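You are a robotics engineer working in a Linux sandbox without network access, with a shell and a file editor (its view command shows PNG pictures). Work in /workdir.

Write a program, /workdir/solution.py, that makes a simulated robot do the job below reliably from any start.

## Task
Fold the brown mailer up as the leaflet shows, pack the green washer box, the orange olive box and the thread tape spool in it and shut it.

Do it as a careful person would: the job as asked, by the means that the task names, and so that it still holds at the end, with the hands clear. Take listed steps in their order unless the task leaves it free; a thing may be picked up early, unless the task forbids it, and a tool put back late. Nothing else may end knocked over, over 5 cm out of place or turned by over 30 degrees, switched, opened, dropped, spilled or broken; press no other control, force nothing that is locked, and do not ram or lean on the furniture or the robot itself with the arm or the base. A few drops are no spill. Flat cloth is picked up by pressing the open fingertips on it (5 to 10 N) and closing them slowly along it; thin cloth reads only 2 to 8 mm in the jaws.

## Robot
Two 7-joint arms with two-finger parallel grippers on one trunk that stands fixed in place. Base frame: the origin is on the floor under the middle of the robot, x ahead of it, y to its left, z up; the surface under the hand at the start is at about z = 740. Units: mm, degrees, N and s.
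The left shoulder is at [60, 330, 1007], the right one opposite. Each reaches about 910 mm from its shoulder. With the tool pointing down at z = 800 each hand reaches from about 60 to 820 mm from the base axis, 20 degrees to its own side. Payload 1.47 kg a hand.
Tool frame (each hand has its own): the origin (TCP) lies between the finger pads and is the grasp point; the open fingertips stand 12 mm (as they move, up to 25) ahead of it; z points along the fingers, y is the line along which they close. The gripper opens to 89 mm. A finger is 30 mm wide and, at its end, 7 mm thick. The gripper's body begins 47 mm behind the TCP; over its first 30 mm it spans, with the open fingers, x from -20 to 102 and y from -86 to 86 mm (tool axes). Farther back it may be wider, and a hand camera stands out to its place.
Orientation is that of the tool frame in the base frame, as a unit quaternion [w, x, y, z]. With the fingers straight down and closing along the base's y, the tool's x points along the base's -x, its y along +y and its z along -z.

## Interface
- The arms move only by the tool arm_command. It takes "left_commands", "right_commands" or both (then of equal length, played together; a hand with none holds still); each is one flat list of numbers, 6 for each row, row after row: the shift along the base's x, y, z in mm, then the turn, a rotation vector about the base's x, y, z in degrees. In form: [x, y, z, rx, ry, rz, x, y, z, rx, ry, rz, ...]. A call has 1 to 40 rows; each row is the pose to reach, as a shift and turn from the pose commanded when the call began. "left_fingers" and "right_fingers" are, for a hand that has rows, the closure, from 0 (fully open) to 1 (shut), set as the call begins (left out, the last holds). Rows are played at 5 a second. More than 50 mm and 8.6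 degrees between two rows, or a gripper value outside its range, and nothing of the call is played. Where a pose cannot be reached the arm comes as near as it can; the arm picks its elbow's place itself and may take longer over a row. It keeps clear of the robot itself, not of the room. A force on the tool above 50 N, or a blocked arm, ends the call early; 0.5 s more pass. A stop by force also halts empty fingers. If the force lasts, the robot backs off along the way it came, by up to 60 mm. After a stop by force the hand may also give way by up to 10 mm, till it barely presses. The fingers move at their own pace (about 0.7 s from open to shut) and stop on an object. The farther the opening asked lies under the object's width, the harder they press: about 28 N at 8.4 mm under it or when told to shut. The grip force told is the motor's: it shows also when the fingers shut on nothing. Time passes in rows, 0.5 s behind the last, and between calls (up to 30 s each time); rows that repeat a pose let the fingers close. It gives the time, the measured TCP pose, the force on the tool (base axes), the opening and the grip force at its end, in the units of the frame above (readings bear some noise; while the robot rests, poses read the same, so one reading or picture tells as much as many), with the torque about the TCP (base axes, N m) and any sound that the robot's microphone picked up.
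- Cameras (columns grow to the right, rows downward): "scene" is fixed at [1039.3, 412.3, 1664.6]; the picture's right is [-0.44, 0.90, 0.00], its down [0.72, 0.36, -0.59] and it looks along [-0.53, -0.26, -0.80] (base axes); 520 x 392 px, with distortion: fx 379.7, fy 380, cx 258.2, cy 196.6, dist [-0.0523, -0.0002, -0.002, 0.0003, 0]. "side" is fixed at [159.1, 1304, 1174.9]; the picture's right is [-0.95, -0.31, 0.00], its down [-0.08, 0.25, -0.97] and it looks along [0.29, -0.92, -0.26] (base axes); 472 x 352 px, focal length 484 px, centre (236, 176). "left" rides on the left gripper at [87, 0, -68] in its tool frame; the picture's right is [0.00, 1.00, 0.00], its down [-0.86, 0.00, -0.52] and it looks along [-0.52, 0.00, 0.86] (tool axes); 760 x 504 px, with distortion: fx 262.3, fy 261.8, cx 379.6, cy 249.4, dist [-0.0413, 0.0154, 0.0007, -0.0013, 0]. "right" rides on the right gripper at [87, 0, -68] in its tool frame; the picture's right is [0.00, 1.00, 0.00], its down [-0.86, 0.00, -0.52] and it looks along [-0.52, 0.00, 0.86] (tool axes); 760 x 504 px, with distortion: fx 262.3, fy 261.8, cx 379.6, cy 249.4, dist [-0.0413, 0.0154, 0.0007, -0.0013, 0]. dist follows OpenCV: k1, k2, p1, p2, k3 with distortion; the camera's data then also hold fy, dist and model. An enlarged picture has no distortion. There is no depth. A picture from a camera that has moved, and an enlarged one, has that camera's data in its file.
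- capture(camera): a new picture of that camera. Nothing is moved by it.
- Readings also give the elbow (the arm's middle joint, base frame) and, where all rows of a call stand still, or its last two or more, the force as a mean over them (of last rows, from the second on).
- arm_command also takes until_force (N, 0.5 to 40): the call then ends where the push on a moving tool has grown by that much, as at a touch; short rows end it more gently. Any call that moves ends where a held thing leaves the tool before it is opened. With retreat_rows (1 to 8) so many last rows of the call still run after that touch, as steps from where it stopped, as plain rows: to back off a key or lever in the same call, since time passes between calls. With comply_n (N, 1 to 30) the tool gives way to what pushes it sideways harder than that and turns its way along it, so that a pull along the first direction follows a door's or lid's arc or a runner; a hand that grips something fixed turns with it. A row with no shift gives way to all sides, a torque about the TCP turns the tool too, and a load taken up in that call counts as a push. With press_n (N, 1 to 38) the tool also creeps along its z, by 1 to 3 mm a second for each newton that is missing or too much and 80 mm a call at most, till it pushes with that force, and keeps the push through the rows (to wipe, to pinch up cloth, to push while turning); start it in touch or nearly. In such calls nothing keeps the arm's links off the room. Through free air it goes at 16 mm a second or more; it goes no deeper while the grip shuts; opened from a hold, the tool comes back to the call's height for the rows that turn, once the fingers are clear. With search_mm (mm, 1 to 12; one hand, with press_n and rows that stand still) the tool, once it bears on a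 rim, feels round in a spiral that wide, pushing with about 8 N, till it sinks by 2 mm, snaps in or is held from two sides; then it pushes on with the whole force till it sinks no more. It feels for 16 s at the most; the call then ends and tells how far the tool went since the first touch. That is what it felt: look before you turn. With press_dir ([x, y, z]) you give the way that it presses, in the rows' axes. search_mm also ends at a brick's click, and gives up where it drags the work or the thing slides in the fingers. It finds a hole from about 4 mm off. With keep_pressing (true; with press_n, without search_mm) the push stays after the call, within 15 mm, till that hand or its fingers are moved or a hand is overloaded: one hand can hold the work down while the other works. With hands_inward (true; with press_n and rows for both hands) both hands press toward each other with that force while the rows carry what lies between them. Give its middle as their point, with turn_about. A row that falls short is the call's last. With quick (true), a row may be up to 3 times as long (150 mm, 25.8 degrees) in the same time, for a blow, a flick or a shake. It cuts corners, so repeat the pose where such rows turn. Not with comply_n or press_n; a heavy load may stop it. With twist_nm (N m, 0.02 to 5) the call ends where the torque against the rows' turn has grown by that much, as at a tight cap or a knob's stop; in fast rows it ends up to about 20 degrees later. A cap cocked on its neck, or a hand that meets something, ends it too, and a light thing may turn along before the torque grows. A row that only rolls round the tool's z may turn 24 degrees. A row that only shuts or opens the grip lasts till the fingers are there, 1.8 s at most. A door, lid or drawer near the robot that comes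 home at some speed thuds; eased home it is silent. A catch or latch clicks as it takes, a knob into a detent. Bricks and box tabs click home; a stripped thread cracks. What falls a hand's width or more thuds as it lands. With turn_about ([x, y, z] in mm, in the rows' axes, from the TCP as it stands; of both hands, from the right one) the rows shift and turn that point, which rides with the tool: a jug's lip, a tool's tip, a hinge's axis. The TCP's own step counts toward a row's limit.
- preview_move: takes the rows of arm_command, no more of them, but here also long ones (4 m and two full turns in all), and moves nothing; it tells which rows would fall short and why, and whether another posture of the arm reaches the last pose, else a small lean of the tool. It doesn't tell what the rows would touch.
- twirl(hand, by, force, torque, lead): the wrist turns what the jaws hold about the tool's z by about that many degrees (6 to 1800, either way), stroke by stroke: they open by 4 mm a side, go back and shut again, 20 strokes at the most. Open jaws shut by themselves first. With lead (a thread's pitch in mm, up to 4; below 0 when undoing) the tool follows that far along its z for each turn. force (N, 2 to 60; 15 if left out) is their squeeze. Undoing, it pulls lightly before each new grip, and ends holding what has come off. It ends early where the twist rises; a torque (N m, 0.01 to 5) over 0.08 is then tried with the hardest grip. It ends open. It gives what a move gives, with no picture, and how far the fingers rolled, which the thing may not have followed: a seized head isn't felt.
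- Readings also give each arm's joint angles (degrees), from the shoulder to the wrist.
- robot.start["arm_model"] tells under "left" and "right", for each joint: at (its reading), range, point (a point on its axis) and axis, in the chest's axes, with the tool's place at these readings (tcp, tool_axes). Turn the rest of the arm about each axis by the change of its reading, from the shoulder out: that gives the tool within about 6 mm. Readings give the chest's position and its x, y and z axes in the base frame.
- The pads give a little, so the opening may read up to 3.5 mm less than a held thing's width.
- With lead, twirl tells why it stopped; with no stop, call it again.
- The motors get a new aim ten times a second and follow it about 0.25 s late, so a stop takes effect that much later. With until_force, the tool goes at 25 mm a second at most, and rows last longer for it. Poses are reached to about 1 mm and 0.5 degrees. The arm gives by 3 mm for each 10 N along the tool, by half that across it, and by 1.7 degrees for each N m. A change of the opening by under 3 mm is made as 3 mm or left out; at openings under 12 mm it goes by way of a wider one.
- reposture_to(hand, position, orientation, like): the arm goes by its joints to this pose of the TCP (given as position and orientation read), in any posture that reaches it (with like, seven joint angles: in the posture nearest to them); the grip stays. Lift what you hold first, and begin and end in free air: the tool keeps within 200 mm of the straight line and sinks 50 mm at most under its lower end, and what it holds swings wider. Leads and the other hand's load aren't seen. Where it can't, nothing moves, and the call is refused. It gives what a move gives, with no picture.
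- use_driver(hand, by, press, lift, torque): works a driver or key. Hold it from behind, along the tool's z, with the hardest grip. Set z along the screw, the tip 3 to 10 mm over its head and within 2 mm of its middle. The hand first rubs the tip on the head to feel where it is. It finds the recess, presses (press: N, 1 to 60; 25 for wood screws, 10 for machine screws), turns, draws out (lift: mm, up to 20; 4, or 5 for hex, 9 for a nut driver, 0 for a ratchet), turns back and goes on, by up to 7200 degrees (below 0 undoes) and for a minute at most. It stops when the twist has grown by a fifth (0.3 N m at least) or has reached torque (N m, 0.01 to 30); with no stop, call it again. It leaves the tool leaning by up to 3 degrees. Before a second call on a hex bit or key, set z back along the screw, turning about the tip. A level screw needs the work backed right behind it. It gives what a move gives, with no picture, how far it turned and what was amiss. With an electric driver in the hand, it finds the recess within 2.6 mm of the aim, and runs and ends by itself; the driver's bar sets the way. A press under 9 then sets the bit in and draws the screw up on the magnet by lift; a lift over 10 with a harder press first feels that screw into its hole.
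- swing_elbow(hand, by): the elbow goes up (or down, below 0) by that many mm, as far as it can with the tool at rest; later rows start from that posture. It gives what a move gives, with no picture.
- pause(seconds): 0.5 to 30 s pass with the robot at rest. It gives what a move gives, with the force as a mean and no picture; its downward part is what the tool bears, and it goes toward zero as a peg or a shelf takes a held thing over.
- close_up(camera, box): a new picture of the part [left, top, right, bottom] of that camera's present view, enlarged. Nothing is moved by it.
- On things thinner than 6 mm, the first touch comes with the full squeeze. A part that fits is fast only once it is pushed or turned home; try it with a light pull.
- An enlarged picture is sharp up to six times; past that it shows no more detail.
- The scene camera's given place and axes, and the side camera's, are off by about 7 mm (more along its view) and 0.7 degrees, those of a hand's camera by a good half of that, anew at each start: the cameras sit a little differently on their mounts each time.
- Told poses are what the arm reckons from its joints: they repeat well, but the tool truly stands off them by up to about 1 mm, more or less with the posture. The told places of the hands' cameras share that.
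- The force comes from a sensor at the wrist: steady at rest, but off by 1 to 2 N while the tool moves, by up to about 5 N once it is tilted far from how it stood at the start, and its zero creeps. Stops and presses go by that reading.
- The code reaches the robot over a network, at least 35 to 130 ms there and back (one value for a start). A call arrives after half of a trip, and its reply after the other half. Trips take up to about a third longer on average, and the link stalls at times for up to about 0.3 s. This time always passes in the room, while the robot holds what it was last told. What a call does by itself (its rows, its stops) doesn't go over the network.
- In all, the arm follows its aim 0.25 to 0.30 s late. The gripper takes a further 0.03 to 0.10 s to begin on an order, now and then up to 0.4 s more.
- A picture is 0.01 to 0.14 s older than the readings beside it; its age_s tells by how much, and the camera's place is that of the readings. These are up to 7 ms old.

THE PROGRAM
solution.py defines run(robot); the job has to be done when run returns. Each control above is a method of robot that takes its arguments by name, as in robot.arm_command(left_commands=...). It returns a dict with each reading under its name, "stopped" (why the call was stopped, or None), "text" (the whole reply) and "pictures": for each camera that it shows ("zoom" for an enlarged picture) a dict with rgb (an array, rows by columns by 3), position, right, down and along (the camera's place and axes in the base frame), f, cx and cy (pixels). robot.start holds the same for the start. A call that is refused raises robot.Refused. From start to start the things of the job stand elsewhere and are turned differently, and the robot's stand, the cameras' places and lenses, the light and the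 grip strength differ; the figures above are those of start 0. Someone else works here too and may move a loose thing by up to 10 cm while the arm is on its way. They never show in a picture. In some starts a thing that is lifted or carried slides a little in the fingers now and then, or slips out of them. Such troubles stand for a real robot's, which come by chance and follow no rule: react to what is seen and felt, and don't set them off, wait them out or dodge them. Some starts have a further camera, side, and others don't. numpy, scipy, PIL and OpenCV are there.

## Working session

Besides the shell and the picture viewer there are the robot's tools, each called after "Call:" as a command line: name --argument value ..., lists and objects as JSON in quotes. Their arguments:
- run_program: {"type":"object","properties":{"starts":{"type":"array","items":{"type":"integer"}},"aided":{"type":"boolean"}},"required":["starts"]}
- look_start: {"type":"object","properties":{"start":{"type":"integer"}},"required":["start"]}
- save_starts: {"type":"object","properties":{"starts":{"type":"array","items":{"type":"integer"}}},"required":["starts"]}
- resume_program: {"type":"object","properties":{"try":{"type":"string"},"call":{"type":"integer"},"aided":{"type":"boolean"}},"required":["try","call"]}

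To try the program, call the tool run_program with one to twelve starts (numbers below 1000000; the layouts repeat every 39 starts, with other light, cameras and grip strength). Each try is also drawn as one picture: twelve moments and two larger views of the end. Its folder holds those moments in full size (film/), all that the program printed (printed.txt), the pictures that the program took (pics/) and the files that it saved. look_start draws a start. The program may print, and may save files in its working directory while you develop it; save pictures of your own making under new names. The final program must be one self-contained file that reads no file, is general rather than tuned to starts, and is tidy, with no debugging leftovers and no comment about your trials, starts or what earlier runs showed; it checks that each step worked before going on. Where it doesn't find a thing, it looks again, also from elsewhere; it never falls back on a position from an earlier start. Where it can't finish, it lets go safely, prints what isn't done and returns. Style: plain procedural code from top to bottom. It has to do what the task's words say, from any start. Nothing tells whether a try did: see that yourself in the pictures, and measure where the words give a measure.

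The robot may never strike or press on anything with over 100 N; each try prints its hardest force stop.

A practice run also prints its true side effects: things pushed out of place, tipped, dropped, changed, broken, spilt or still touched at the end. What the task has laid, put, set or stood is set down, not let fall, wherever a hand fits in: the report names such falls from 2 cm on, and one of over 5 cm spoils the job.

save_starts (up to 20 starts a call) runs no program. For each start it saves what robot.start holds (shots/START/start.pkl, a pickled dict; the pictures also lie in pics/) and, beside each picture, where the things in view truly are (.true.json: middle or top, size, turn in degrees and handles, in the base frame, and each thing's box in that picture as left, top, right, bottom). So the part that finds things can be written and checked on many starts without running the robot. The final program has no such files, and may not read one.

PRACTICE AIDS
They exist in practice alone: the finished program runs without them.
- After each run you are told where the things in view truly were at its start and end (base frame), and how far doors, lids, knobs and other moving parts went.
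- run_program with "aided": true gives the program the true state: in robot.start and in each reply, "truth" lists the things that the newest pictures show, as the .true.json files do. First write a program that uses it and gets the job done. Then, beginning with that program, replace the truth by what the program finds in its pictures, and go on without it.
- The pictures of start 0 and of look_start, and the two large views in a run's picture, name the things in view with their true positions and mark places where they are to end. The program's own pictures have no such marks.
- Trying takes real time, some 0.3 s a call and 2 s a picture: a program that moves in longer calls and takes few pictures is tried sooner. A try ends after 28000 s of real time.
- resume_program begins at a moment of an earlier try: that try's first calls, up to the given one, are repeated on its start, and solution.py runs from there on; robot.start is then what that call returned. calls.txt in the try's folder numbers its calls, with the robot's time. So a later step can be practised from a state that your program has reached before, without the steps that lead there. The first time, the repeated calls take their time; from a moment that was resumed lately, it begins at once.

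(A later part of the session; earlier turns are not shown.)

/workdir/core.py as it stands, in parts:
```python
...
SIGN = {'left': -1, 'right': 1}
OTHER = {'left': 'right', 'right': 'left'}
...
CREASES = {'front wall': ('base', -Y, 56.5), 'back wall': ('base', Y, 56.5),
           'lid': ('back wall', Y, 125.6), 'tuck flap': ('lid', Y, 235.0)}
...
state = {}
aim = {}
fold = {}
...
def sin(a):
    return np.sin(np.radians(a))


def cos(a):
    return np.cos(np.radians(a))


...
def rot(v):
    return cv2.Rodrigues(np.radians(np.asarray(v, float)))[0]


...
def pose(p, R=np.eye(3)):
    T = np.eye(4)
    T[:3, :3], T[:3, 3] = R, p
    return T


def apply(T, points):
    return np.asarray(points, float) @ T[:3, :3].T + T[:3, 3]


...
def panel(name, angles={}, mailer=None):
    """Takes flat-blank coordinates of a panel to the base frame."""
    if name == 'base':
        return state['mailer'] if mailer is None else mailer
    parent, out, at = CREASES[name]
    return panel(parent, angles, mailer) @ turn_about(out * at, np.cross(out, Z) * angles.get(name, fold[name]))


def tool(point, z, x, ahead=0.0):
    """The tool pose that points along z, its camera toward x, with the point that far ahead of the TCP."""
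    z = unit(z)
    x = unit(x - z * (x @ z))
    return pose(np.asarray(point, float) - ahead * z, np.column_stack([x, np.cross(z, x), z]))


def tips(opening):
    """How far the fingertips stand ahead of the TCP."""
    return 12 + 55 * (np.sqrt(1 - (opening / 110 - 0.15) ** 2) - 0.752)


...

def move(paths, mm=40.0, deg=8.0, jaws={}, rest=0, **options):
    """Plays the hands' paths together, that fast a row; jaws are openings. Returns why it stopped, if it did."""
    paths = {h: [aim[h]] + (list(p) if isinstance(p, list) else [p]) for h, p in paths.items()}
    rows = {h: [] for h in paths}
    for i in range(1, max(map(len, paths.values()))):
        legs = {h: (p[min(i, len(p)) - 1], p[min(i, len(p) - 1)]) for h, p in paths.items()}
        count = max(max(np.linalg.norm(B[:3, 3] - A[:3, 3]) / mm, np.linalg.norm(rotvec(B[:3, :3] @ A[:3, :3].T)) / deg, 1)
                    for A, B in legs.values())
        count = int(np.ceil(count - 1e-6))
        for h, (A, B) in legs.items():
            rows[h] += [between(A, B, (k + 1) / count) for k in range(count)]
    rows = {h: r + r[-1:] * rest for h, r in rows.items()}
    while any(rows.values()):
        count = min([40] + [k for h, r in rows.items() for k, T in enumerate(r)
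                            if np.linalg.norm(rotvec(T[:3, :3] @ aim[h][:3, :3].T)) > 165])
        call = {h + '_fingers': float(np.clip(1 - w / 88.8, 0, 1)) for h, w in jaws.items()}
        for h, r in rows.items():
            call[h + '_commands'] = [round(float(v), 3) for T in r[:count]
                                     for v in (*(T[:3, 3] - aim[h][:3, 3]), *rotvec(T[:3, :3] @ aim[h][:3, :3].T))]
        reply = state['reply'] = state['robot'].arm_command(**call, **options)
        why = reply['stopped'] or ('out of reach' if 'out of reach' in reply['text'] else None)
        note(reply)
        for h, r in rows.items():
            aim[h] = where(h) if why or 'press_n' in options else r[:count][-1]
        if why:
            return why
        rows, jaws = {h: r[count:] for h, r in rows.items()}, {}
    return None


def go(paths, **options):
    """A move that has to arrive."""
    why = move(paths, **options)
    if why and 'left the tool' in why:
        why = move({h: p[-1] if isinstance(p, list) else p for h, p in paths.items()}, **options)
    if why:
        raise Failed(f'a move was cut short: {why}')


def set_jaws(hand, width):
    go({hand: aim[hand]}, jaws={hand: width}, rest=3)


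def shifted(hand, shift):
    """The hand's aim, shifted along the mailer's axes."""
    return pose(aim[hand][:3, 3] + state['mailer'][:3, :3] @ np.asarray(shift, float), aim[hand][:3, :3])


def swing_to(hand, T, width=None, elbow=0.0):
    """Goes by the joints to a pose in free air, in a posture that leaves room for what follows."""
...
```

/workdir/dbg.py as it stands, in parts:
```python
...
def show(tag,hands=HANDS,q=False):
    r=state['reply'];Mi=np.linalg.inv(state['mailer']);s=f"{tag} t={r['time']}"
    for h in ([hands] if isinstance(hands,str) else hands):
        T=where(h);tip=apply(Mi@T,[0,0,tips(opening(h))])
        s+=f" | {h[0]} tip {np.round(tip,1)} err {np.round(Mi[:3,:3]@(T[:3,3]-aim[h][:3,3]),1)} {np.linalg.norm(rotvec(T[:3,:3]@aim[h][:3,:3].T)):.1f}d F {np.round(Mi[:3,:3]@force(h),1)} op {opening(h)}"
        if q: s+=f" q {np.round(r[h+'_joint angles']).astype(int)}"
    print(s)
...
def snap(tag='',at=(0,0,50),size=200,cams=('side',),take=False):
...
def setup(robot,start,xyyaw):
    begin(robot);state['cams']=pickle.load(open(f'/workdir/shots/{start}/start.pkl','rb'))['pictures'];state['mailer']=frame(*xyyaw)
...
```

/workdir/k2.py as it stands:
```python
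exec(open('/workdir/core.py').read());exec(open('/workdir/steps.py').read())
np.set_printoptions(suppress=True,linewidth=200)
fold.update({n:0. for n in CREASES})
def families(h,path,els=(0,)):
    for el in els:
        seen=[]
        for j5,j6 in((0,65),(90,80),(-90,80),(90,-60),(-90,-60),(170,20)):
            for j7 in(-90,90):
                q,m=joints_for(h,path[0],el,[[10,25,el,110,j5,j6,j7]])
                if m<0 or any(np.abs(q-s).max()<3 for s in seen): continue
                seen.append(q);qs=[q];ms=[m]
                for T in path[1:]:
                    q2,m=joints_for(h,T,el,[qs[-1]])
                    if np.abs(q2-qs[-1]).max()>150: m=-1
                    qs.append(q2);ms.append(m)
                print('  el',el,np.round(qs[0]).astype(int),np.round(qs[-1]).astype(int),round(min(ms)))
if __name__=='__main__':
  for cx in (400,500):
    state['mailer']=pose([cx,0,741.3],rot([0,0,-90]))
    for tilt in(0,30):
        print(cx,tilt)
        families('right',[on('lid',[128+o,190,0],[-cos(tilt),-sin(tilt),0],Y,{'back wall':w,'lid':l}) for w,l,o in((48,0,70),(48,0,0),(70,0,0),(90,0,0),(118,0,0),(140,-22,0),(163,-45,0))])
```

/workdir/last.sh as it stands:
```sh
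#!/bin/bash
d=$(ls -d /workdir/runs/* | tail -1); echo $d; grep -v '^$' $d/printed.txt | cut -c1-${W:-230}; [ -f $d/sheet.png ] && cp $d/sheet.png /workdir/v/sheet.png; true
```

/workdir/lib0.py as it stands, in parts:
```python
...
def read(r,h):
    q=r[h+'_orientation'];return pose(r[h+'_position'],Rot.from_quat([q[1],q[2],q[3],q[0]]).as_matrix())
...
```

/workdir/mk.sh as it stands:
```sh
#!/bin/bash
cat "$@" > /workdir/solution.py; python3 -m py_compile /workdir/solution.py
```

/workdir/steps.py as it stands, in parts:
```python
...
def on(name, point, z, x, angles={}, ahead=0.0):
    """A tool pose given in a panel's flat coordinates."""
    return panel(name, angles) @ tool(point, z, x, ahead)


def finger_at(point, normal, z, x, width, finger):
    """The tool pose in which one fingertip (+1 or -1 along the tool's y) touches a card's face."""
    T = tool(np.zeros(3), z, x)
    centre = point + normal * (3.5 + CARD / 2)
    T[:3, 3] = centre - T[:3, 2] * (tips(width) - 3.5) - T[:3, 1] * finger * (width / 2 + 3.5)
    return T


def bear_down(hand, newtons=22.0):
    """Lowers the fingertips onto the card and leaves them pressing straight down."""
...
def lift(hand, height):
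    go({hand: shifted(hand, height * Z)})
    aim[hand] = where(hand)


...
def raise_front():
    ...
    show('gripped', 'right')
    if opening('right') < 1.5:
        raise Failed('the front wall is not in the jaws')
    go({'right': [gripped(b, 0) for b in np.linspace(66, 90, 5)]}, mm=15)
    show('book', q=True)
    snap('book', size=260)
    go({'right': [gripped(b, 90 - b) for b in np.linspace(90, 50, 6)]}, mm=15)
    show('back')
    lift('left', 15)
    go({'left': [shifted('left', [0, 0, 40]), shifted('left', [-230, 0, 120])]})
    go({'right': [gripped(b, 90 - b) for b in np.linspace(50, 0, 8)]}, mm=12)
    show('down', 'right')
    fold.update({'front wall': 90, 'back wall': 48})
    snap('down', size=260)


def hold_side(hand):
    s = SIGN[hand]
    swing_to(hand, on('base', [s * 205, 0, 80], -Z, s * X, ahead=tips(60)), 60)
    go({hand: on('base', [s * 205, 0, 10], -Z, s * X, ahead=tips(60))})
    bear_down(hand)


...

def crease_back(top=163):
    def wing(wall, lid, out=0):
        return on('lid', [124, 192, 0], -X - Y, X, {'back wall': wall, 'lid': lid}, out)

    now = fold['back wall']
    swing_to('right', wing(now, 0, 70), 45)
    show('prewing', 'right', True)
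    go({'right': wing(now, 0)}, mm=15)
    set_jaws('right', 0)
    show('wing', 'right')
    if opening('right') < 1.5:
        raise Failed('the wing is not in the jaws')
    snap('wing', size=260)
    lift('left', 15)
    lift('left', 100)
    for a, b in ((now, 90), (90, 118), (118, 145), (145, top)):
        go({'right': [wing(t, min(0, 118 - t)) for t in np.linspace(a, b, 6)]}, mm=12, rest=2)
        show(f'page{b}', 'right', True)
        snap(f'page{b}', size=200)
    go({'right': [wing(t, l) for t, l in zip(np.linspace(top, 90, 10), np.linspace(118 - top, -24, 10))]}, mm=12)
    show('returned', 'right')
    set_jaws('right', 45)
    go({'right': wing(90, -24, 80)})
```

```bash
cd /workdir; ./last.sh
```

```text
/workdir/runs/020_start16
pressed t=19.4 | l tip [-200.2    0.2    1.1] err [0. 0. 0.] 0.0d F [-1.5 -2.4  7.1] op 0.0 | r tip [200.1   0.2   0.5] err [0. 0. 0.] 0.0d F [ 0.8 -3.1  7.2] op 0.0
slid t=24.4 | l tip [-197.5  -40.8    1. ] err [0. 0. 0.] 0.0d F [-0.7  2.7  7.2] op 0.0 | r tip [ 196.6 -102.5    1. ] err [0. 0. 0.] 0.0d F [1.6 2.6 7.3] op 0.0
slid   ANG  ([433.0, 1.0, 742.0], -86.0, 0)
pressed t=34.8 | l tip [-200.    -0.1    1. ] err [0. 0. 0.] 0.0d F [-1.2 -2.5  7.2] op 0.0 | r tip [200.2   0.    0.8] err [0. 0. 0.] 0.0d F [ 0.8 -3.   7.3] op 0.0
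slid t=37.8 | l tip [-199.6   -8.3    1. ] err [0. 0. 0.] 0.0d F [-1.6  2.   8.2] op 0.0 | r tip [198.5 -35.1   0.7] err [0. 0. 0.] 0.0d F [1.2 3.2 8.4] op 0.0
slid   ANG  ([419.0, 0.0, 742.0], -89.0, 0)
held t=53.5 | l tip [-20.1  95.    6. ] err [ 3.1  5.  13.2] 1.1d F [-0.4 -1.3 20.8] op 61.9
edge t=60.0 | r tip [ 35.2 -91.6   0.4] err [ 0.2  0.2 -0.2] 0.2d F [-0.1 -0.5  0.6] op 60.4 q [ 53   9  -1 150 -86  23  42]
ramp10 t=62.1 | r tip [ 35.3 -90.1  30.3] err [ 0.2 -1.7 -0.2] 0.3d F [ 0.  -3.9  0.5] op 60.8
ramp10   ANG bawa=8 frwa=3 ([419.0, 0.0, 749.0], -89.0, 8)
ramp30 t=65.7 | r tip [ 34.8 -67.3  86.6] err [-0.2 -2.   0.1] 0.2d F [ 0.  -3.7  0.5] op 60.8
ramp30   ANG bawa=26 frwa=7 ([425.0, 0.0, 767.0], -89.0, 26)
ramp60 t=69.3 | r tip [ 34.9   3.1 148.4] err [-0.2 -0.7 -0. ] 0.2d F [ 0.4 -2.2  0.7] op 60.4
ramp60   ANG bawa=58 frwa=6 ([445.0, 1.0, 790.0], -89.0, 58)
gripped t=72.6 | r tip [ 35.   -4.4 134.9] err [-0.  -0.7 -0. ] 0.2d F [-0.6 -1.4  0.6] op 2.9
book t=75.1 | l tip [-20.2  95.2   5.9] err [ 2.9  5.2 13.1] 1.1d F [-0.7 -1.5 21.4] op 61.9 q [29 43  1 88 10 66 26] | r tip [ 34.9  55.9 147.9] err [-0.1 -0.5  0.1] 0.2d F [-1.5 -1.7 -1.4] op 2.9 q [ 47  11 -12 112   3  57 -58]
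book   ANG bawa=89 ([475.0, 1.0, 798.0], -89.0, 89)
back t=78.5 | l tip [-20.1  95.2   6. ] err [ 3.   5.2 13.2] 1.1d F [-0.7 -1.4 21.2] op 61.9 | r tip [ 35.  -15.6 122.6] err [-0.1  0.4  1.2] 0.5d F [-0.7  1.   1.5] op 2.9
   !! ['stopped in row 1 (left hand): the held thing left the tool; the commanded pose is now the measured one']
down t=87.1 | r tip [ 35.4 -55.6  36.2] err [0.4 0.6 1.4] 0.7d F [0.  0.8 1.7] op 2.9
down   ANG bawa=36 frwa=88 ([420.0, 0.0, 742.0], -88.0, 1)
held t=102.0 | l tip [-204.8   -0.1    1. ] err [ 1.8  4.3 10.1] 0.6d F [-1.2 -1.8 21.1] op 62.4
push130 t=108.3 | l tip [-204.9    1.4    0.9] err [ 1.8  5.6 10.1] 1.4d F [-0.4  0.2 18.9] op 61.9 | r tip [36.4 -1.8 55.8] err [ 1.4 -1.5 -0.1] 0.6d F [ 1.5 -3.7  0.6] op 45.6
push130   ANG bawa=36 frwa=113 ([434.0, 0.0, 742.0], -85.0, 0)
push150 t=111.3 | l tip [-204.9    1.4    0.9] err [ 1.8  5.6 10.1] 1.3d F [-0.4  0.4 18.8] op 61.9 | r tip [35.2 13.2 45.2] err [ 0.3 -0.3  3. ] 0.7d F [ 1.5 -3.4  4.8] op 45.1
push150   ANG bawa=36 frwa=136 ([434.0, 0.0, 741.0], -85.0, 0)
push163 t=114.2 | l tip [-205.4    1.9    0.8] err [ 1.2  6.  10. ] 1.6d F [-0.5  1.3 18.2] op 61.9 | r tip [34.  17.7 34.3] err [-0.8 -1.7  2.9] 0.8d F [ 0.6 -5.   4.9] op 46.8
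push163   ANG bawa=36 frwa=139 Lfrea=-5 Rfrea=-5 ([442.0, 0.0, 741.0], -83.0, 0)
front   ANG bawa=36 frwa=80 ([442.0, 0.0, 742.0], -83.0, 0)
FAILED it found no way there; nothing moved
end t=119.2 | l tip [-206.7   -1.5    0.8] err [ 1.8  6.  10. ] 1.6d F [-1.3  1.5 18.3] op 61.9 q [ 24   7  -4 149   1  22 111] | r tip [ 28.7 -75.7 164.1] err [0. 0. 0.] 0.0d F [-0.1 -0.4  0.4] op 44.9 q [ 62 -17  -9 148 -46  38 
failed   ANG bawa=36 frwa=80 ([442.0, 0.0, 742.0], -83.0, 0)
```

```bash
cd /workdir
grep -n " 8[5-9]\.[0-9] s" runs/020_start16/calls.txt
python3 - <<'E'
s=open('steps.py').read()
a=s.index('def hold_side');b=s.index('def crease_back')
s=s[:a]+'''def hold_base(hand, x, y, camera, width=40):
    def spot(height):
        return on('base', [x, y, height], -Z, camera, ahead=tips(width))

    swing_to(hand, spot(130), width)
    go({hand: spot(10)}, mm=25)
    bear_down(hand)


def crease_front(top=163):
    M = state['mailer']

    def gripped(angle):
        return on('front wall', [35, -116.5, 0], Y, -X, {'front wall': angle})

    def push(angle, rise=60):
        P = np.linalg.inv(M) @ panel('front wall', {'front wall': angle})
        return M @ finger_at(apply(P, [55, -112, 0]), -P[:3, 2], [0, cos(rise), -sin(rise)], X, 0, 0)

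    go({'right': [gripped(a) for a in (*np.linspace(90, 128, 5), *np.linspace(128, 72, 6))]}, mm=12)
    set_jaws('right', 40)
    go({'right': aim['right'] @ pose([0, 0, -70])})
    swing_to('right', M @ pose([0, -30, 60]) @ np.linalg.inv(M) @ push(60, 55), 0)
    hold_base('left', -50, 33, Y)
    show('held', 'left')
    snap('held', size=200)
    go({'right': [M @ pose([0, -25, 0]) @ np.linalg.inv(M) @ push(60, 55), push(60, 55), push(75, 55), push(95)]}, mm=10)
    for a, b in ((95, 130), (130, 145), (145, 155), (155, top)):
        go({'right': [push(t) for t in np.linspace(a, b, 5)]}, mm=8, rest=2)
        show(f'push{b}')
        snap(f'push{b}', at=(60, -20, 20), size=110)
    go({'right': [push(t) for t in np.linspace(top, 78, 8)]}, mm=12)
    lift('right', 100)
    fold['front wall'] = 90


'''+s[b:]
s=s.replace("on('lid', [124, 192, 0], -X - Y, X,","on('lid', [126, 192, 0], [-cos(25), -sin(25), 0], -Y,")
s=s.replace("    lift('left', 15)\n    lift('left', 100)\n","    lift('left', 110)\n    go({'left': shifted('left', [-230, -50, 80])})\n")
open('steps.py','w').write(s)
s=open('core.py').read()
s=s.replace("""        if why:
            return why
        rows, jaws""","""        if why and 'left the tool' in why and not holding:
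            done = max(0, int(why.split('row ')[1].split()[0]) - 2)
            return move({h: r[done:] for h, r in rows.items()}, **options)
        if why:
            return why
        rows, jaws""").replace("rest=0, **options):","rest=0, holding=False, **options):")
s=s.replace("""    if why and 'left the tool' in why:
        why = move({h: p[-1] if isinstance(p, list) else p for h, p in paths.items()}, **options)
""","")
open('core.py','w').write(s)
E
cat > e6.py <<'E'
def exp(robot):
    setup(robot,16,(419.5,0,-88.7));fold.update({'front wall':90,'back wall':36})
    crease_front()
    snap('front',size=200,take=True)
    crease_back()
    snap('back',size=200,take=True,cams=('side','scene'))
E
./mk.sh core.py steps.py dbg.py e6.py; cat > k3.py <<'E'
from k2 import *
for cx in (410,460,500):
    M=state['mailer']=pose([cx,0,741.3],rot([0,0,-90]))
    families('right',[on('lid',[126,192,0],[-cos(25),-sin(25),0],-Y,{'back wall':w,'lid':l},o) for w,l,o in((36,0,70),(36,0,0),(70,0,0),(90,0,0),(118,0,0),(140,-22,0),(163,-45,0))])
E
python3 k3.py
```

```text
44:44 87.1 s arm_command
45:45 87.2 s close_up
  el 0 [ -9  56   0  76  59 101  98] [  3   6   0 159  99  65 -15] 22
  el 0 [ -9  69   0  54  61 105 107] [  2  12   0 150  97  65 -11] 31
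```

Call:
resume_program --try "020_start16" --call 45 --aided true

```text
start 16: the program ran to its end; ended at 176 s after 48 calls; force stops 0; side effects: none; picture: runs/021_start16/film.png
truly, at the start (base frame, mm): brown mailer middle [484.0, 11.0, 741.0], turned -81.0 degrees; green washer box middle [501.0, 378.0, 748.0], turned 117.0 degrees; brown mailer inside top [488.0, 11.0, 743.0], turned -81.0 degrees; orange olive box middle [654.0, 259.0, 748.0], turned 175.0 degrees; thread tape spool middle [534.0, -312.0, 748.0], turned 70.0 degrees; brown mailer right front ear middle [414.0, -118.0, 741.0], turned to -0.0 degrees (shut 90.0, open 0.0); brown mailer front wall middle [394.0, -4.0, 741.0], turned to 0.0 degrees (shut 90.0, open 0.0); brown mailer right outer wall middle [505.0, -116.0, 741.0], turned to -0.0 degrees (shut 90.0, open 0.0); brown mailer left inner wall middle [451.0, 211.0, 741.0], turned to 0.0 degrees (shut 90.0, open 0.0); brown mailer left wall top middle [457.0, 174.0, 741.0], turned to 0.0 degrees (shut 90.0, open 0.0); brown mailer right wall top middle [511.0, -153.0, 741.0], turned to 0.0 degrees (shut 90.0, open 0.0); brown mailer left outer wall middle [463.0, 137.0, 741.0], turned to -0.0 degrees (shut 90.0, open 0.0); brown mailer left front ear middle [376.0, 109.0, 741.0], turned to -0.0 degrees (shut 90.0, open 0.0); brown mailer right inner wall middle [517.0, -190.0, 741.0], turned to 0.0 degrees (shut 90.0, open 0.0); brown mailer left back ear middle [553.0, 139.0, 741.0], turned to 0.0 degrees (shut 90.0, open 0.0); brown mailer right back ear middle [591.0, -88.0, 741.0], turned to 0.0 degrees (shut 90.0, open 0.0)
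truly, at the end (base frame, mm): brown mailer middle [410.0, 4.0, 741.0], turned -93.0 degrees; green washer box middle [501.0, 378.0, 748.0], turned 117.0 degrees; brown mailer inside top [414.0, 4.0, 743.0], turned -93.0 degrees; orange olive box middle [654.0, 259.0, 748.0], turned 175.0 degrees; thread tape spool middle [534.0, -312.0, 748.0], turned 70.0 degrees; brown mailer right lid wing middle [503.0, -108.0, 857.0], turned to -0.8 degrees (shut 90.0, open 0.0); brown mailer right back ear middle [473.0, -114.0, 772.0], turned to -10.2 degrees (shut 90.0, open 0.0); brown mailer tuck flap middle [546.0, -3.0, 934.0], turned to -0.0 degrees (shut 90.0, open 0.0); brown mailer lid middle [508.0, -1.0, 858.0], turned to -11.9 degrees (shut 90.0, open 0.0); brown mailer right inner wall middle [400.0, -199.0, 742.0], turned to 0.1 degrees (shut 90.0, open 0.0); brown mailer right wall top middle [401.0, -161.0, 742.0], turned to 0.0 degrees (shut 90.0, open 0.0); brown mailer right outer wall middle [403.0, -124.0, 742.0], turned to 0.3 degrees (shut 90.0, open 0.0); brown mailer left inner wall middle [420.0, 207.0, 742.0], turned to 0.1 degrees (shut 90.0, open 0.0); brown mailer left lid wing middle [513.0, 107.0, 857.0], turned to 0.3 degrees (shut 90.0, open 0.0); brown mailer left wall top middle [418.0, 170.0, 742.0], turned to -0.0 degrees (shut 90.0, open 0.0); brown mailer back wall middle [475.0, 1.0, 775.0], turned to 75.5 degrees (shut 90.0, open 0.0)
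truly, parts that move: brown mailer right front ear turns from 90 (shut) to 0 (open) degrees: -0 at the start, -68.6 to -0 on the way, -33.8 at the end; brown mailer front wall turns from 90 (shut) to 0 (open) degrees: 0 at the start, 0 to 158.4 on the way, 89.4 at the end; brown mailer right outer wall turns from 90 (shut) to 0 (open) degrees: -0 at the start, -0 to 3 on the way, 0.3 at the end; brown mailer left inner wall turns from 90 (shut) to 0 (open) degrees: 0 at the start, 0 to 0.2 on the way, 0.1 at the end; brown mailer left wall top turns from 90 (shut) to 0 (open) degrees: 0 at the start, -0.2 to 0 on the way, -0 at the end; brown mailer right wall top turns from 90 (shut) to 0 (open) degrees: 0 at the start, -0.1 to 0 on the way, 0 at the end; brown mailer left outer wall turns from 90 (shut) to 0 (open) degrees: -0 at the start, -0 to 0.2 on the way, 0 at the end; brown mailer left front ear turns from 90 (shut) to 0 (open) degrees: -0 at the start, -68.6 to -0 on the way, -33.9 at the end
```

```bash
cd /workdir; ./last.sh
```

```text
/workdir/runs/021_start16
held t=114.3 | l tip [-50.2  33.6   1.2] err [ 3.   4.6 12.8] 0.6d F [-2.1 -1.1 21.9] op 40.4
held   ANG bawa=35 frwa=63 ([419.0, 0.0, 741.0], -89.0, 0)
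push130 t=121.0 | l tip [-50.2  33.8   1.2] err [ 3.   4.7 12.8] 0.8d F [-1.9 -0.8 21.6] op 40.4 | r tip [ 54.5 -23.8  42.7] err [-0.5 -0.8  0. ] 0.1d F [-0.1 -3.5  0.8] op 0.0
push130   ANG bawa=35 frwa=130 ([419.0, -1.0, 741.0], -89.0, 0)
push145 t=123.4 | l tip [-50.2  34.    1.3] err [ 3.   4.9 12.9] 0.8d F [-1.8 -0.3 21.3] op 40.4 | r tip [ 54.6 -14.8  34.7] err [-0.4 -2.6  1.8] 0.1d F [ 2.1 -7.2  6.3] op 0.0
push145   ANG bawa=35 frwa=142 Lfrea=-13 Rfrea=-13 ([419.0, -1.0, 741.0], -88.0, 0)
push155 t=125.9 | l tip [-50.2  34.    1.3] err [ 2.9  5.  12.9] 0.9d F [-1.8  0.  21.1] op 40.4 | r tip [54.7 -9.9 28.6] err [-0.3 -3.4  3.7] 0.1d F [  4.2 -10.6  12.5] op 0.0
push155   ANG bawa=35 frwa=149 Lfrea=-34 Rfrea=-34 ([420.0, -1.0, 741.0], -88.0, 0)
push163 t=128.5 | l tip [-50.2  34.1   1.3] err [ 2.9  5.1 12.9] 0.9d F [-1.8  0.  21.1] op 40.4 | r tip [54.8 -5.7 20.7] err [-0.2 -2.6  2.8] 0.1d F [ 2.5 -8.1  8.8] op 0.0
push163   ANG bawa=35 frwa=158 Lfrea=-69 Rfrea=-69 ([420.0, -1.0, 741.0], -88.0, 0)
front   ANG bawa=35 frwa=90 Lfrea=-34 Rfrea=-34 ([420.0, -1.0, 741.0], -88.0, 0)
prewing t=141.9 | r tip [167.6 183.5  89. ] err [-0.3  0.1 -0.2] 0.2d F [0.3 0.6 0. ] op 45.1 q [ -8  62  -1  66  60 104 102]
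wing t=145.4 | r tip [103.1 158.5  71. ] err [ 0.  -0.1 -0.8] 0.2d F [ 0.6 -0.2  0.2] op 2.9
wing   ANG bawa=35 frwa=90 Lfrea=-34 ([420.0, -1.0, 741.0], -88.0, 0)
   !! ['stopped in row 3 (left hand): the held thing left the tool; the commanded pose is now the measured one']
page90 t=155.0 | r tip [103.6  56.8 123.9] err [ 0.5  0.2 -1. ] 0.3d F [0.2 0.8 1.2] op 2.9 q [ -2  15   3 131  74  70  37]
page90   ANG bawa=81 frwa=90 li=9 Rfrea=-34 ([410.0, -1.0, 742.0], -89.0, 0)
page118 t=159.1 | r tip [103.6  -2.  114.5] err [0.6 0.  4. ] 0.8d F [ 1.5 -3.  12.8] op 3.1 q [ -2   4   4 152  92  66  -4]
page118   ANG bawa=107 frwa=90 li=12 Rfrea=-34 ([407.0, -1.0, 742.0], -88.0, 0)
page145 t=162.5 | r tip [103.2 -24.9  94.7] err [0.3 1.2 5.2] 1.8d F [ 1.2 -2.2 13.7] op 3.1 q [ -3   5   4 155  94  66 -11]
page145   ANG bawa=137 frwa=90 li=-16 Rbaea=-2 Rfrea=-34 Rliwi=3 ([413.0, -1.0, 741.0], -86.0, 0)
page163 t=165.7 | r tip [105.9 -32.5  80.4] err [ 3.   2.7 10.3] 3.0d F [ 6.9 -6.7 31.6] op 5.2 q [ -3   8   3 156  96  67 -16]
page163   ANG bawa=146 frwa=90 li=-22 Rbaea=-18 Rfrea=-34 Rliwi=4 Rouwa=3 ([413.0, 0.0, 745.0], -86.0, 2)
returned t=171.4 | r tip [103.3  79.7 119.5] err [ 0.2  0.6 -0.6] 0.1d F [ 0.6  0.4 -0.6] op 3.1
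back   ANG bawa=76 li=-12 Rbaea=-10 ([410.0, 4.0, 741.0], -93.0, 0)
```

```bash
cd /workdir
tail -1 runs/021_start16/calls.txt
cat >> steps.py <<'E'


def fold_ears(hand, top=167):
    s = SIGN[hand]
    hold_base(OTHER[hand], -s * 25, 0, -Y, 30)
    show('held', OTHER[hand], True)
    for wall in ('back', 'front'):
        _, up, at = CREASES[wall + ' wall']
        ear = f'{hand} {wall} ear'

        def peg(angle, radius=33.0):
            swing = np.interp(angle, [-50, 0, 60, 165], [-70, -20, 10, 20])
            T = tool(np.zeros(3), -cos(38) * np.array([s * cos(swing), 0, sin(swing)]) - sin(38) * up, -Z)
            face = np.array([s * sin(angle), 0, -cos(angle)])
            point = np.array([s * (90 + radius * cos(angle)), 0, radius * sin(angle)]) + up * (at + 16)
            T[:3, 3] = point + face * (5.5 + np.abs(face @ T[:3, :2]) @ [11, 2]) - T[:3, 2] * (tips(0) - 4)
            return panel(wall + ' wall') @ T

        first = fold[ear] - 20
        swing_to(hand, pose(60 * Z) @ peg(first, 110), 0)
        go({hand: [peg(first, 90), peg(first, 38)]}, mm=20)
        show('behind', hand, True)
        for a, b in ((first, 20), (20, 60), (60, 110), (110, top)):
            go({hand: [peg(t, np.interp(t, [30, 90], [38, 33])) for t in np.linspace(a, b, 6)]}, mm=8, rest=2)
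            show(f'ear{b}', hand)
            snap(f'{ear} {b}', at=(s * 70, 0, 50), size=140, cams=('side',) if hand == 'right' else ('scene',))
        go({hand: [peg(t) for t in np.linspace(top, 80, 8)] + [pose(state['mailer'][:3, 0] * s * 70 + 40 * Z) @ peg(80)]}, mm=12)
    lift(hand, 110)
    lift(OTHER[hand], 130)
E
cat > e6.py <<'E'
def exp(robot):
    setup(robot,16,(410,4,-93));fold.update({'front wall':90,'back wall':76,'lid':-12,'left front ear':-34,'right front ear':-34,'right back ear':-10,'left back ear':-10})
    go({'right':shifted('right',[60,0,60])})
    fold_ears('right')
    snap('ears',size=200,take=True)
    go({'left':shifted('left',[-230,0,50])})
    fold_ears('left')
    snap('ears',size=200,take=True,cams=('side','scene'))
E
./mk.sh core.py steps.py dbg.py e6.py; cat > k3.py <<'E'
from k2 import *
for cx in (410,480):
  M=state['mailer']=pose([cx,0,741.3],rot([0,0,-90]));fold.update({'front wall':78,'back wall':76})
  for wall in('back','front'):
    _, up, at = CREASES[wall + ' wall'];s=1
    def peg(angle, radius=33.0):
            swing = np.interp(angle, [-50, 0, 60, 165], [-70, -20, 10, 20])
            T = tool(np.zeros(3), -cos(38) * np.array([s * cos(swing), 0, sin(swing)]) - sin(38) * up, -Z)
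            face = np.array([s * sin(angle), 0, -cos(angle)])
            point = np.array([s * (90 + radius * cos(angle)), 0, radius * sin(angle)]) + up * (at + 16)
            T[:3, 3] = point + face * (5.5 + np.abs(face @ T[:3, :2]) @ [11, 2]) - T[:3, 2] * (tips(0) - 4)
            return panel(wall + ' wall') @ T
    print(cx,wall)
    families('right',[pose(60*Z)@peg(-20,110)]+[peg(a) for a in(-20,0,30,60,110,165)])
    families('right',[pose(60*Z)@peg(-54,110)]+[peg(a) for a in(-54,-20,0,30,60,110,165)])
E
python3 k3.py
```

```text
93 175.8 s close_up
410 back
  el 0 [ -3  54   0  75  36 103 -19] [ 20  17   0 139  96  41 -53] 41
410 front
  el 0 [ 125   46    0  178   82  -60 -103] [   4   40    0  127 -107  -52  -76] -14
480 back
  el 0 [ -4  83   0  22  42 122  -4] [ 17  25   0 127  87  43 -46] 23
480 front
  el 0 [ -11   37    0  176  -46  -82 -155] [   4   47    0  108 -115  -56  -62] 4
  el 0 [  7 -15   0 177 134  46  67] [ 15  23   0 131  73  52 122] 4
  el 0 [  57  -12    0  181 -135   55   17] [ 15  23   0 131  73  52 122] -1
  el 0 [  71   49    0  176   46  -94 -119] [   4   47    0  108 -115  -56  -62] 1
```

```bash
cd /workdir && ls && cat core.py
```

```text
__pycache__
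core.py
dbg.py
e1.py
e2.py
e3.py
e4.py
e5.py
e6.py
k1.py
k2.py
k3.py
kin.py
last.sh
lib0.py
mk.sh
pics
r1.py
r2.py
runs
shots
solution.py
start0
steps.py
tools_truth.py
v
import cv2
import numpy as np
from scipy.spatial.transform import Rotation

HANDS = ('left', 'right')
SIGN = {'left': -1, 'right': 1}
OTHER = {'left': 'right', 'right': 'left'}
X, Y, Z = np.eye(3)
CARD = 3.0

# Each panel: the panel it hangs on, its outward direction and its crease's distance on the flat blank.
CREASES = {'front wall': ('base', -Y, 56.5), 'back wall': ('base', Y, 56.5),
           'lid': ('back wall', Y, 125.6), 'tuck flap': ('lid', Y, 235.0)}
for side, sign in SIGN.items():
    CREASES.update({f'{side} front ear': ('front wall', sign * X, 90.0),
                    f'{side} back ear': ('back wall', sign * X, 90.0),
                    f'{side} outer wall': ('base', sign * X, 93.3),
                    f'{side} wall top': (f'{side} outer wall', sign * X, 162.4),
                    f'{side} inner wall': (f'{side} wall top', sign * X, 169.1),
                    f'{side} lid wing': ('lid', sign * X, 82.0)})

LINKS = np.array([[0, 0, 0], [0, 0, 0], [0, 0, 293], [52.5, 0, 0], [-77.5, 0, 342.5], [0, 0, 0], [-76, 0, 97], [0, 0, 150]])
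LIMITS = np.array([[-175, 175], [-116, 118], [-175, 175], [-3, 181], [-175, 175], [-95, 178], [-175, 175]])

state = {}
aim = {}
fold = {}


class Failed(Exception):
    pass


# ---------------------------------------------------------------- geometry

def sin(a):
    return np.sin(np.radians(a))


def cos(a):
    return np.cos(np.radians(a))


def unit(v):
    return np.asarray(v, float) / np.linalg.norm(v)


def rot(v):
    return cv2.Rodrigues(np.radians(np.asarray(v, float)))[0]


def rotvec(R):
    return Rotation.from_matrix(R).as_rotvec(degrees=True)


def pose(p, R=np.eye(3)):
    T = np.eye(4)
    T[:3, :3], T[:3, 3] = R, p
    return T


def apply(T, points):
    return np.asarray(points, float) @ T[:3, :3].T + T[:3, 3]


def turn_about(point, v):
    R = rot(v)
    return pose(point - R @ point, R)


def between(A, B, t):
    return pose(A[:3, 3] + (B[:3, 3] - A[:3, 3]) * t, rot(rotvec(B[:3, :3] @ A[:3, :3].T) * t) @ A[:3, :3])


def panel(name, angles={}, mailer=None):
    """Takes flat-blank coordinates of a panel to the base frame."""
    if name == 'base':
        return state['mailer'] if mailer is None else mailer
    parent, out, at = CREASES[name]
    return panel(parent, angles, mailer) @ turn_about(out * at, np.cross(out, Z) * angles.get(name, fold[name]))


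def tool(point, z, x, ahead=0.0):
    """The tool pose that points along z, its camera toward x, with the point that far ahead of the TCP."""
    z = unit(z)
    x = unit(x - z * (x @ z))
    return pose(np.asarray(point, float) - ahead * z, np.column_stack([x, np.cross(z, x), z]))


def tips(opening):
    """How far the fingertips stand ahead of the TCP."""
    return 12 + 55 * (np.sqrt(1 - (opening / 110 - 0.15) ** 2) - 0.752)


def joints_for(hand, T, elbow=0.0, seeds=None):
    """Joint angles that reach a pose, and their margin to the limits."""
    best = None
    for seed in seeds or [[35, 15, elbow, 100, 0, 65, roll] for roll in (0, 120, -120)]:
        q = np.array(seed, float)
        for _ in range(60):
            p, R, axes, points = np.array([60, -330.0 * SIGN[hand], 1007]), np.eye(3), [], []
            for i in range(7):
                p, axis = p + R @ LINKS[i], Y if i % 2 else Z * SIGN[hand]
                axes.append(R @ axis)
                points.append(p)
                R = R @ rot(axis * q[i])
            p = p + R @ LINKS[7]
            error = np.r_[(T[:3, 3] - p) / 300, np.radians(rotvec(T[:3, :3] @ (R * [-1, -1, 1]).T))]
            if np.linalg.norm(error) < 1e-4:
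                break
            J = np.hstack([np.cross(axes, p - np.array(points)) / 300, axes]).T
            J[:, 2] = 0
            step = np.degrees(J.T @ np.linalg.solve(J @ J.T + 1e-3 * np.eye(6), error))
            q += step * min(1, 25 / np.abs(step).max())
        q[[0, 4, 6]] = (q[[0, 4, 6]] + 180) % 360 - 180
        margin = min((q - LIMITS[:, 0]).min(), (LIMITS[:, 1] - q).min()) - 1000 * np.linalg.norm(error)
        if best is None or margin > best[1]:
            best = q, margin
        if margin > 10:
            break
    return best


# ---------------------------------------------------------------- moving

def where(hand):
    w, x, y, z = state['reply'][hand + '_orientation']
    return pose(state['reply'][hand + '_position'], Rotation.from_quat([x, y, z, w]).as_matrix())


def opening(hand):
    return state['reply'][hand + '_opening']


def force(hand):
    reply = state['reply']
    return np.array(reply.get(hand + '_mean force', reply[hand + '_wrist_force']))


def move(paths, mm=40.0, deg=8.0, jaws={}, rest=0, holding=False, **options):
    """Plays the hands' paths together, that fast a row; jaws are openings. Returns why it stopped, if it did."""
    paths = {h: [aim[h]] + (list(p) if isinstance(p, list) else [p]) for h, p in paths.items()}
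    rows = {h: [] for h in paths}
    for i in range(1, max(map(len, paths.values()))):
        legs = {h: (p[min(i, len(p)) - 1], p[min(i, len(p) - 1)]) for h, p in paths.items()}
        count = max(max(np.linalg.norm(B[:3, 3] - A[:3, 3]) / mm, np.linalg.norm(rotvec(B[:3, :3] @ A[:3, :3].T)) / deg, 1)
                    for A, B in legs.values())
        count = int(np.ceil(count - 1e-6))
        for h, (A, B) in legs.items():
            rows[h] += [between(A, B, (k + 1) / count) for k in range(count)]
    rows = {h: r + r[-1:] * rest for h, r in rows.items()}
    while any(rows.values()):
        count = min([40] + [k for h, r in rows.items() for k, T in enumerate(r)
                            if np.linalg.norm(rotvec(T[:3, :3] @ aim[h][:3, :3].T)) > 165])
        call = {h + '_fingers': float(np.clip(1 - w / 88.8, 0, 1)) for h, w in jaws.items()}
        for h, r in rows.items():
            call[h + '_commands'] = [round(float(v), 3) for T in r[:count]
                                     for v in (*(T[:3, 3] - aim[h][:3, 3]), *rotvec(T[:3, :3] @ aim[h][:3, :3].T))]
        reply = state['reply'] = state['robot'].arm_command(**call, **options)
        why = reply['stopped'] or ('out of reach' if 'out of reach' in reply['text'] else None)
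        note(reply)
        for h, r in rows.items():
            aim[h] = where(h) if why or 'press_n' in options else r[:count][-1]
        if why and 'left the tool' in why and not holding:
            done = max(0, int(why.split('row ')[1].split()[0]) - 2)
            return move({h: r[done:] for h, r in rows.items()}, **options)
        if why:
            return why
        rows, jaws = {h: r[count:] for h, r in rows.items()}, {}
    return None


def go(paths, **options):
    """A move that has to arrive."""
    why = move(paths, **options)
    if why:
        raise Failed(f'a move was cut short: {why}')


def set_jaws(hand, width):
    go({hand: aim[hand]}, jaws={hand: width}, rest=3)


def shifted(hand, shift):
    """The hand's aim, shifted along the mailer's axes."""
    return pose(aim[hand][:3, 3] + state['mailer'][:3, :3] @ np.asarray(shift, float), aim[hand][:3, :3])


def swing_to(hand, T, width=None, elbow=0.0):
    """Goes by the joints to a pose in free air, in a posture that leaves room for what follows."""
    q = np.clip(joints_for(hand, T, elbow)[0], LIMITS[:, 0], LIMITS[:, 1])
    x, y, z, w = Rotation.from_matrix(T[:3, :3]).as_quat().tolist()
    state['reply'] = state['robot'].reposture_to(hand=hand, position=T[:3, 3].tolist(), orientation=[w, x, y, z], like=q.tolist())
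    note(state['reply'])
    if state['reply']['stopped']:
        aim[hand] = where(hand)
        raise Failed(f"a swing was cut short: {state['reply']['stopped']}")
    aim[hand] = T
    if width is not None:
        set_jaws(hand, width)


def begin(robot):
    state.update(robot=robot, reply=robot.start)
    aim.update({h: where(h) for h in HANDS})
    fold.update({name: 0.0 for name in CREASES})
```

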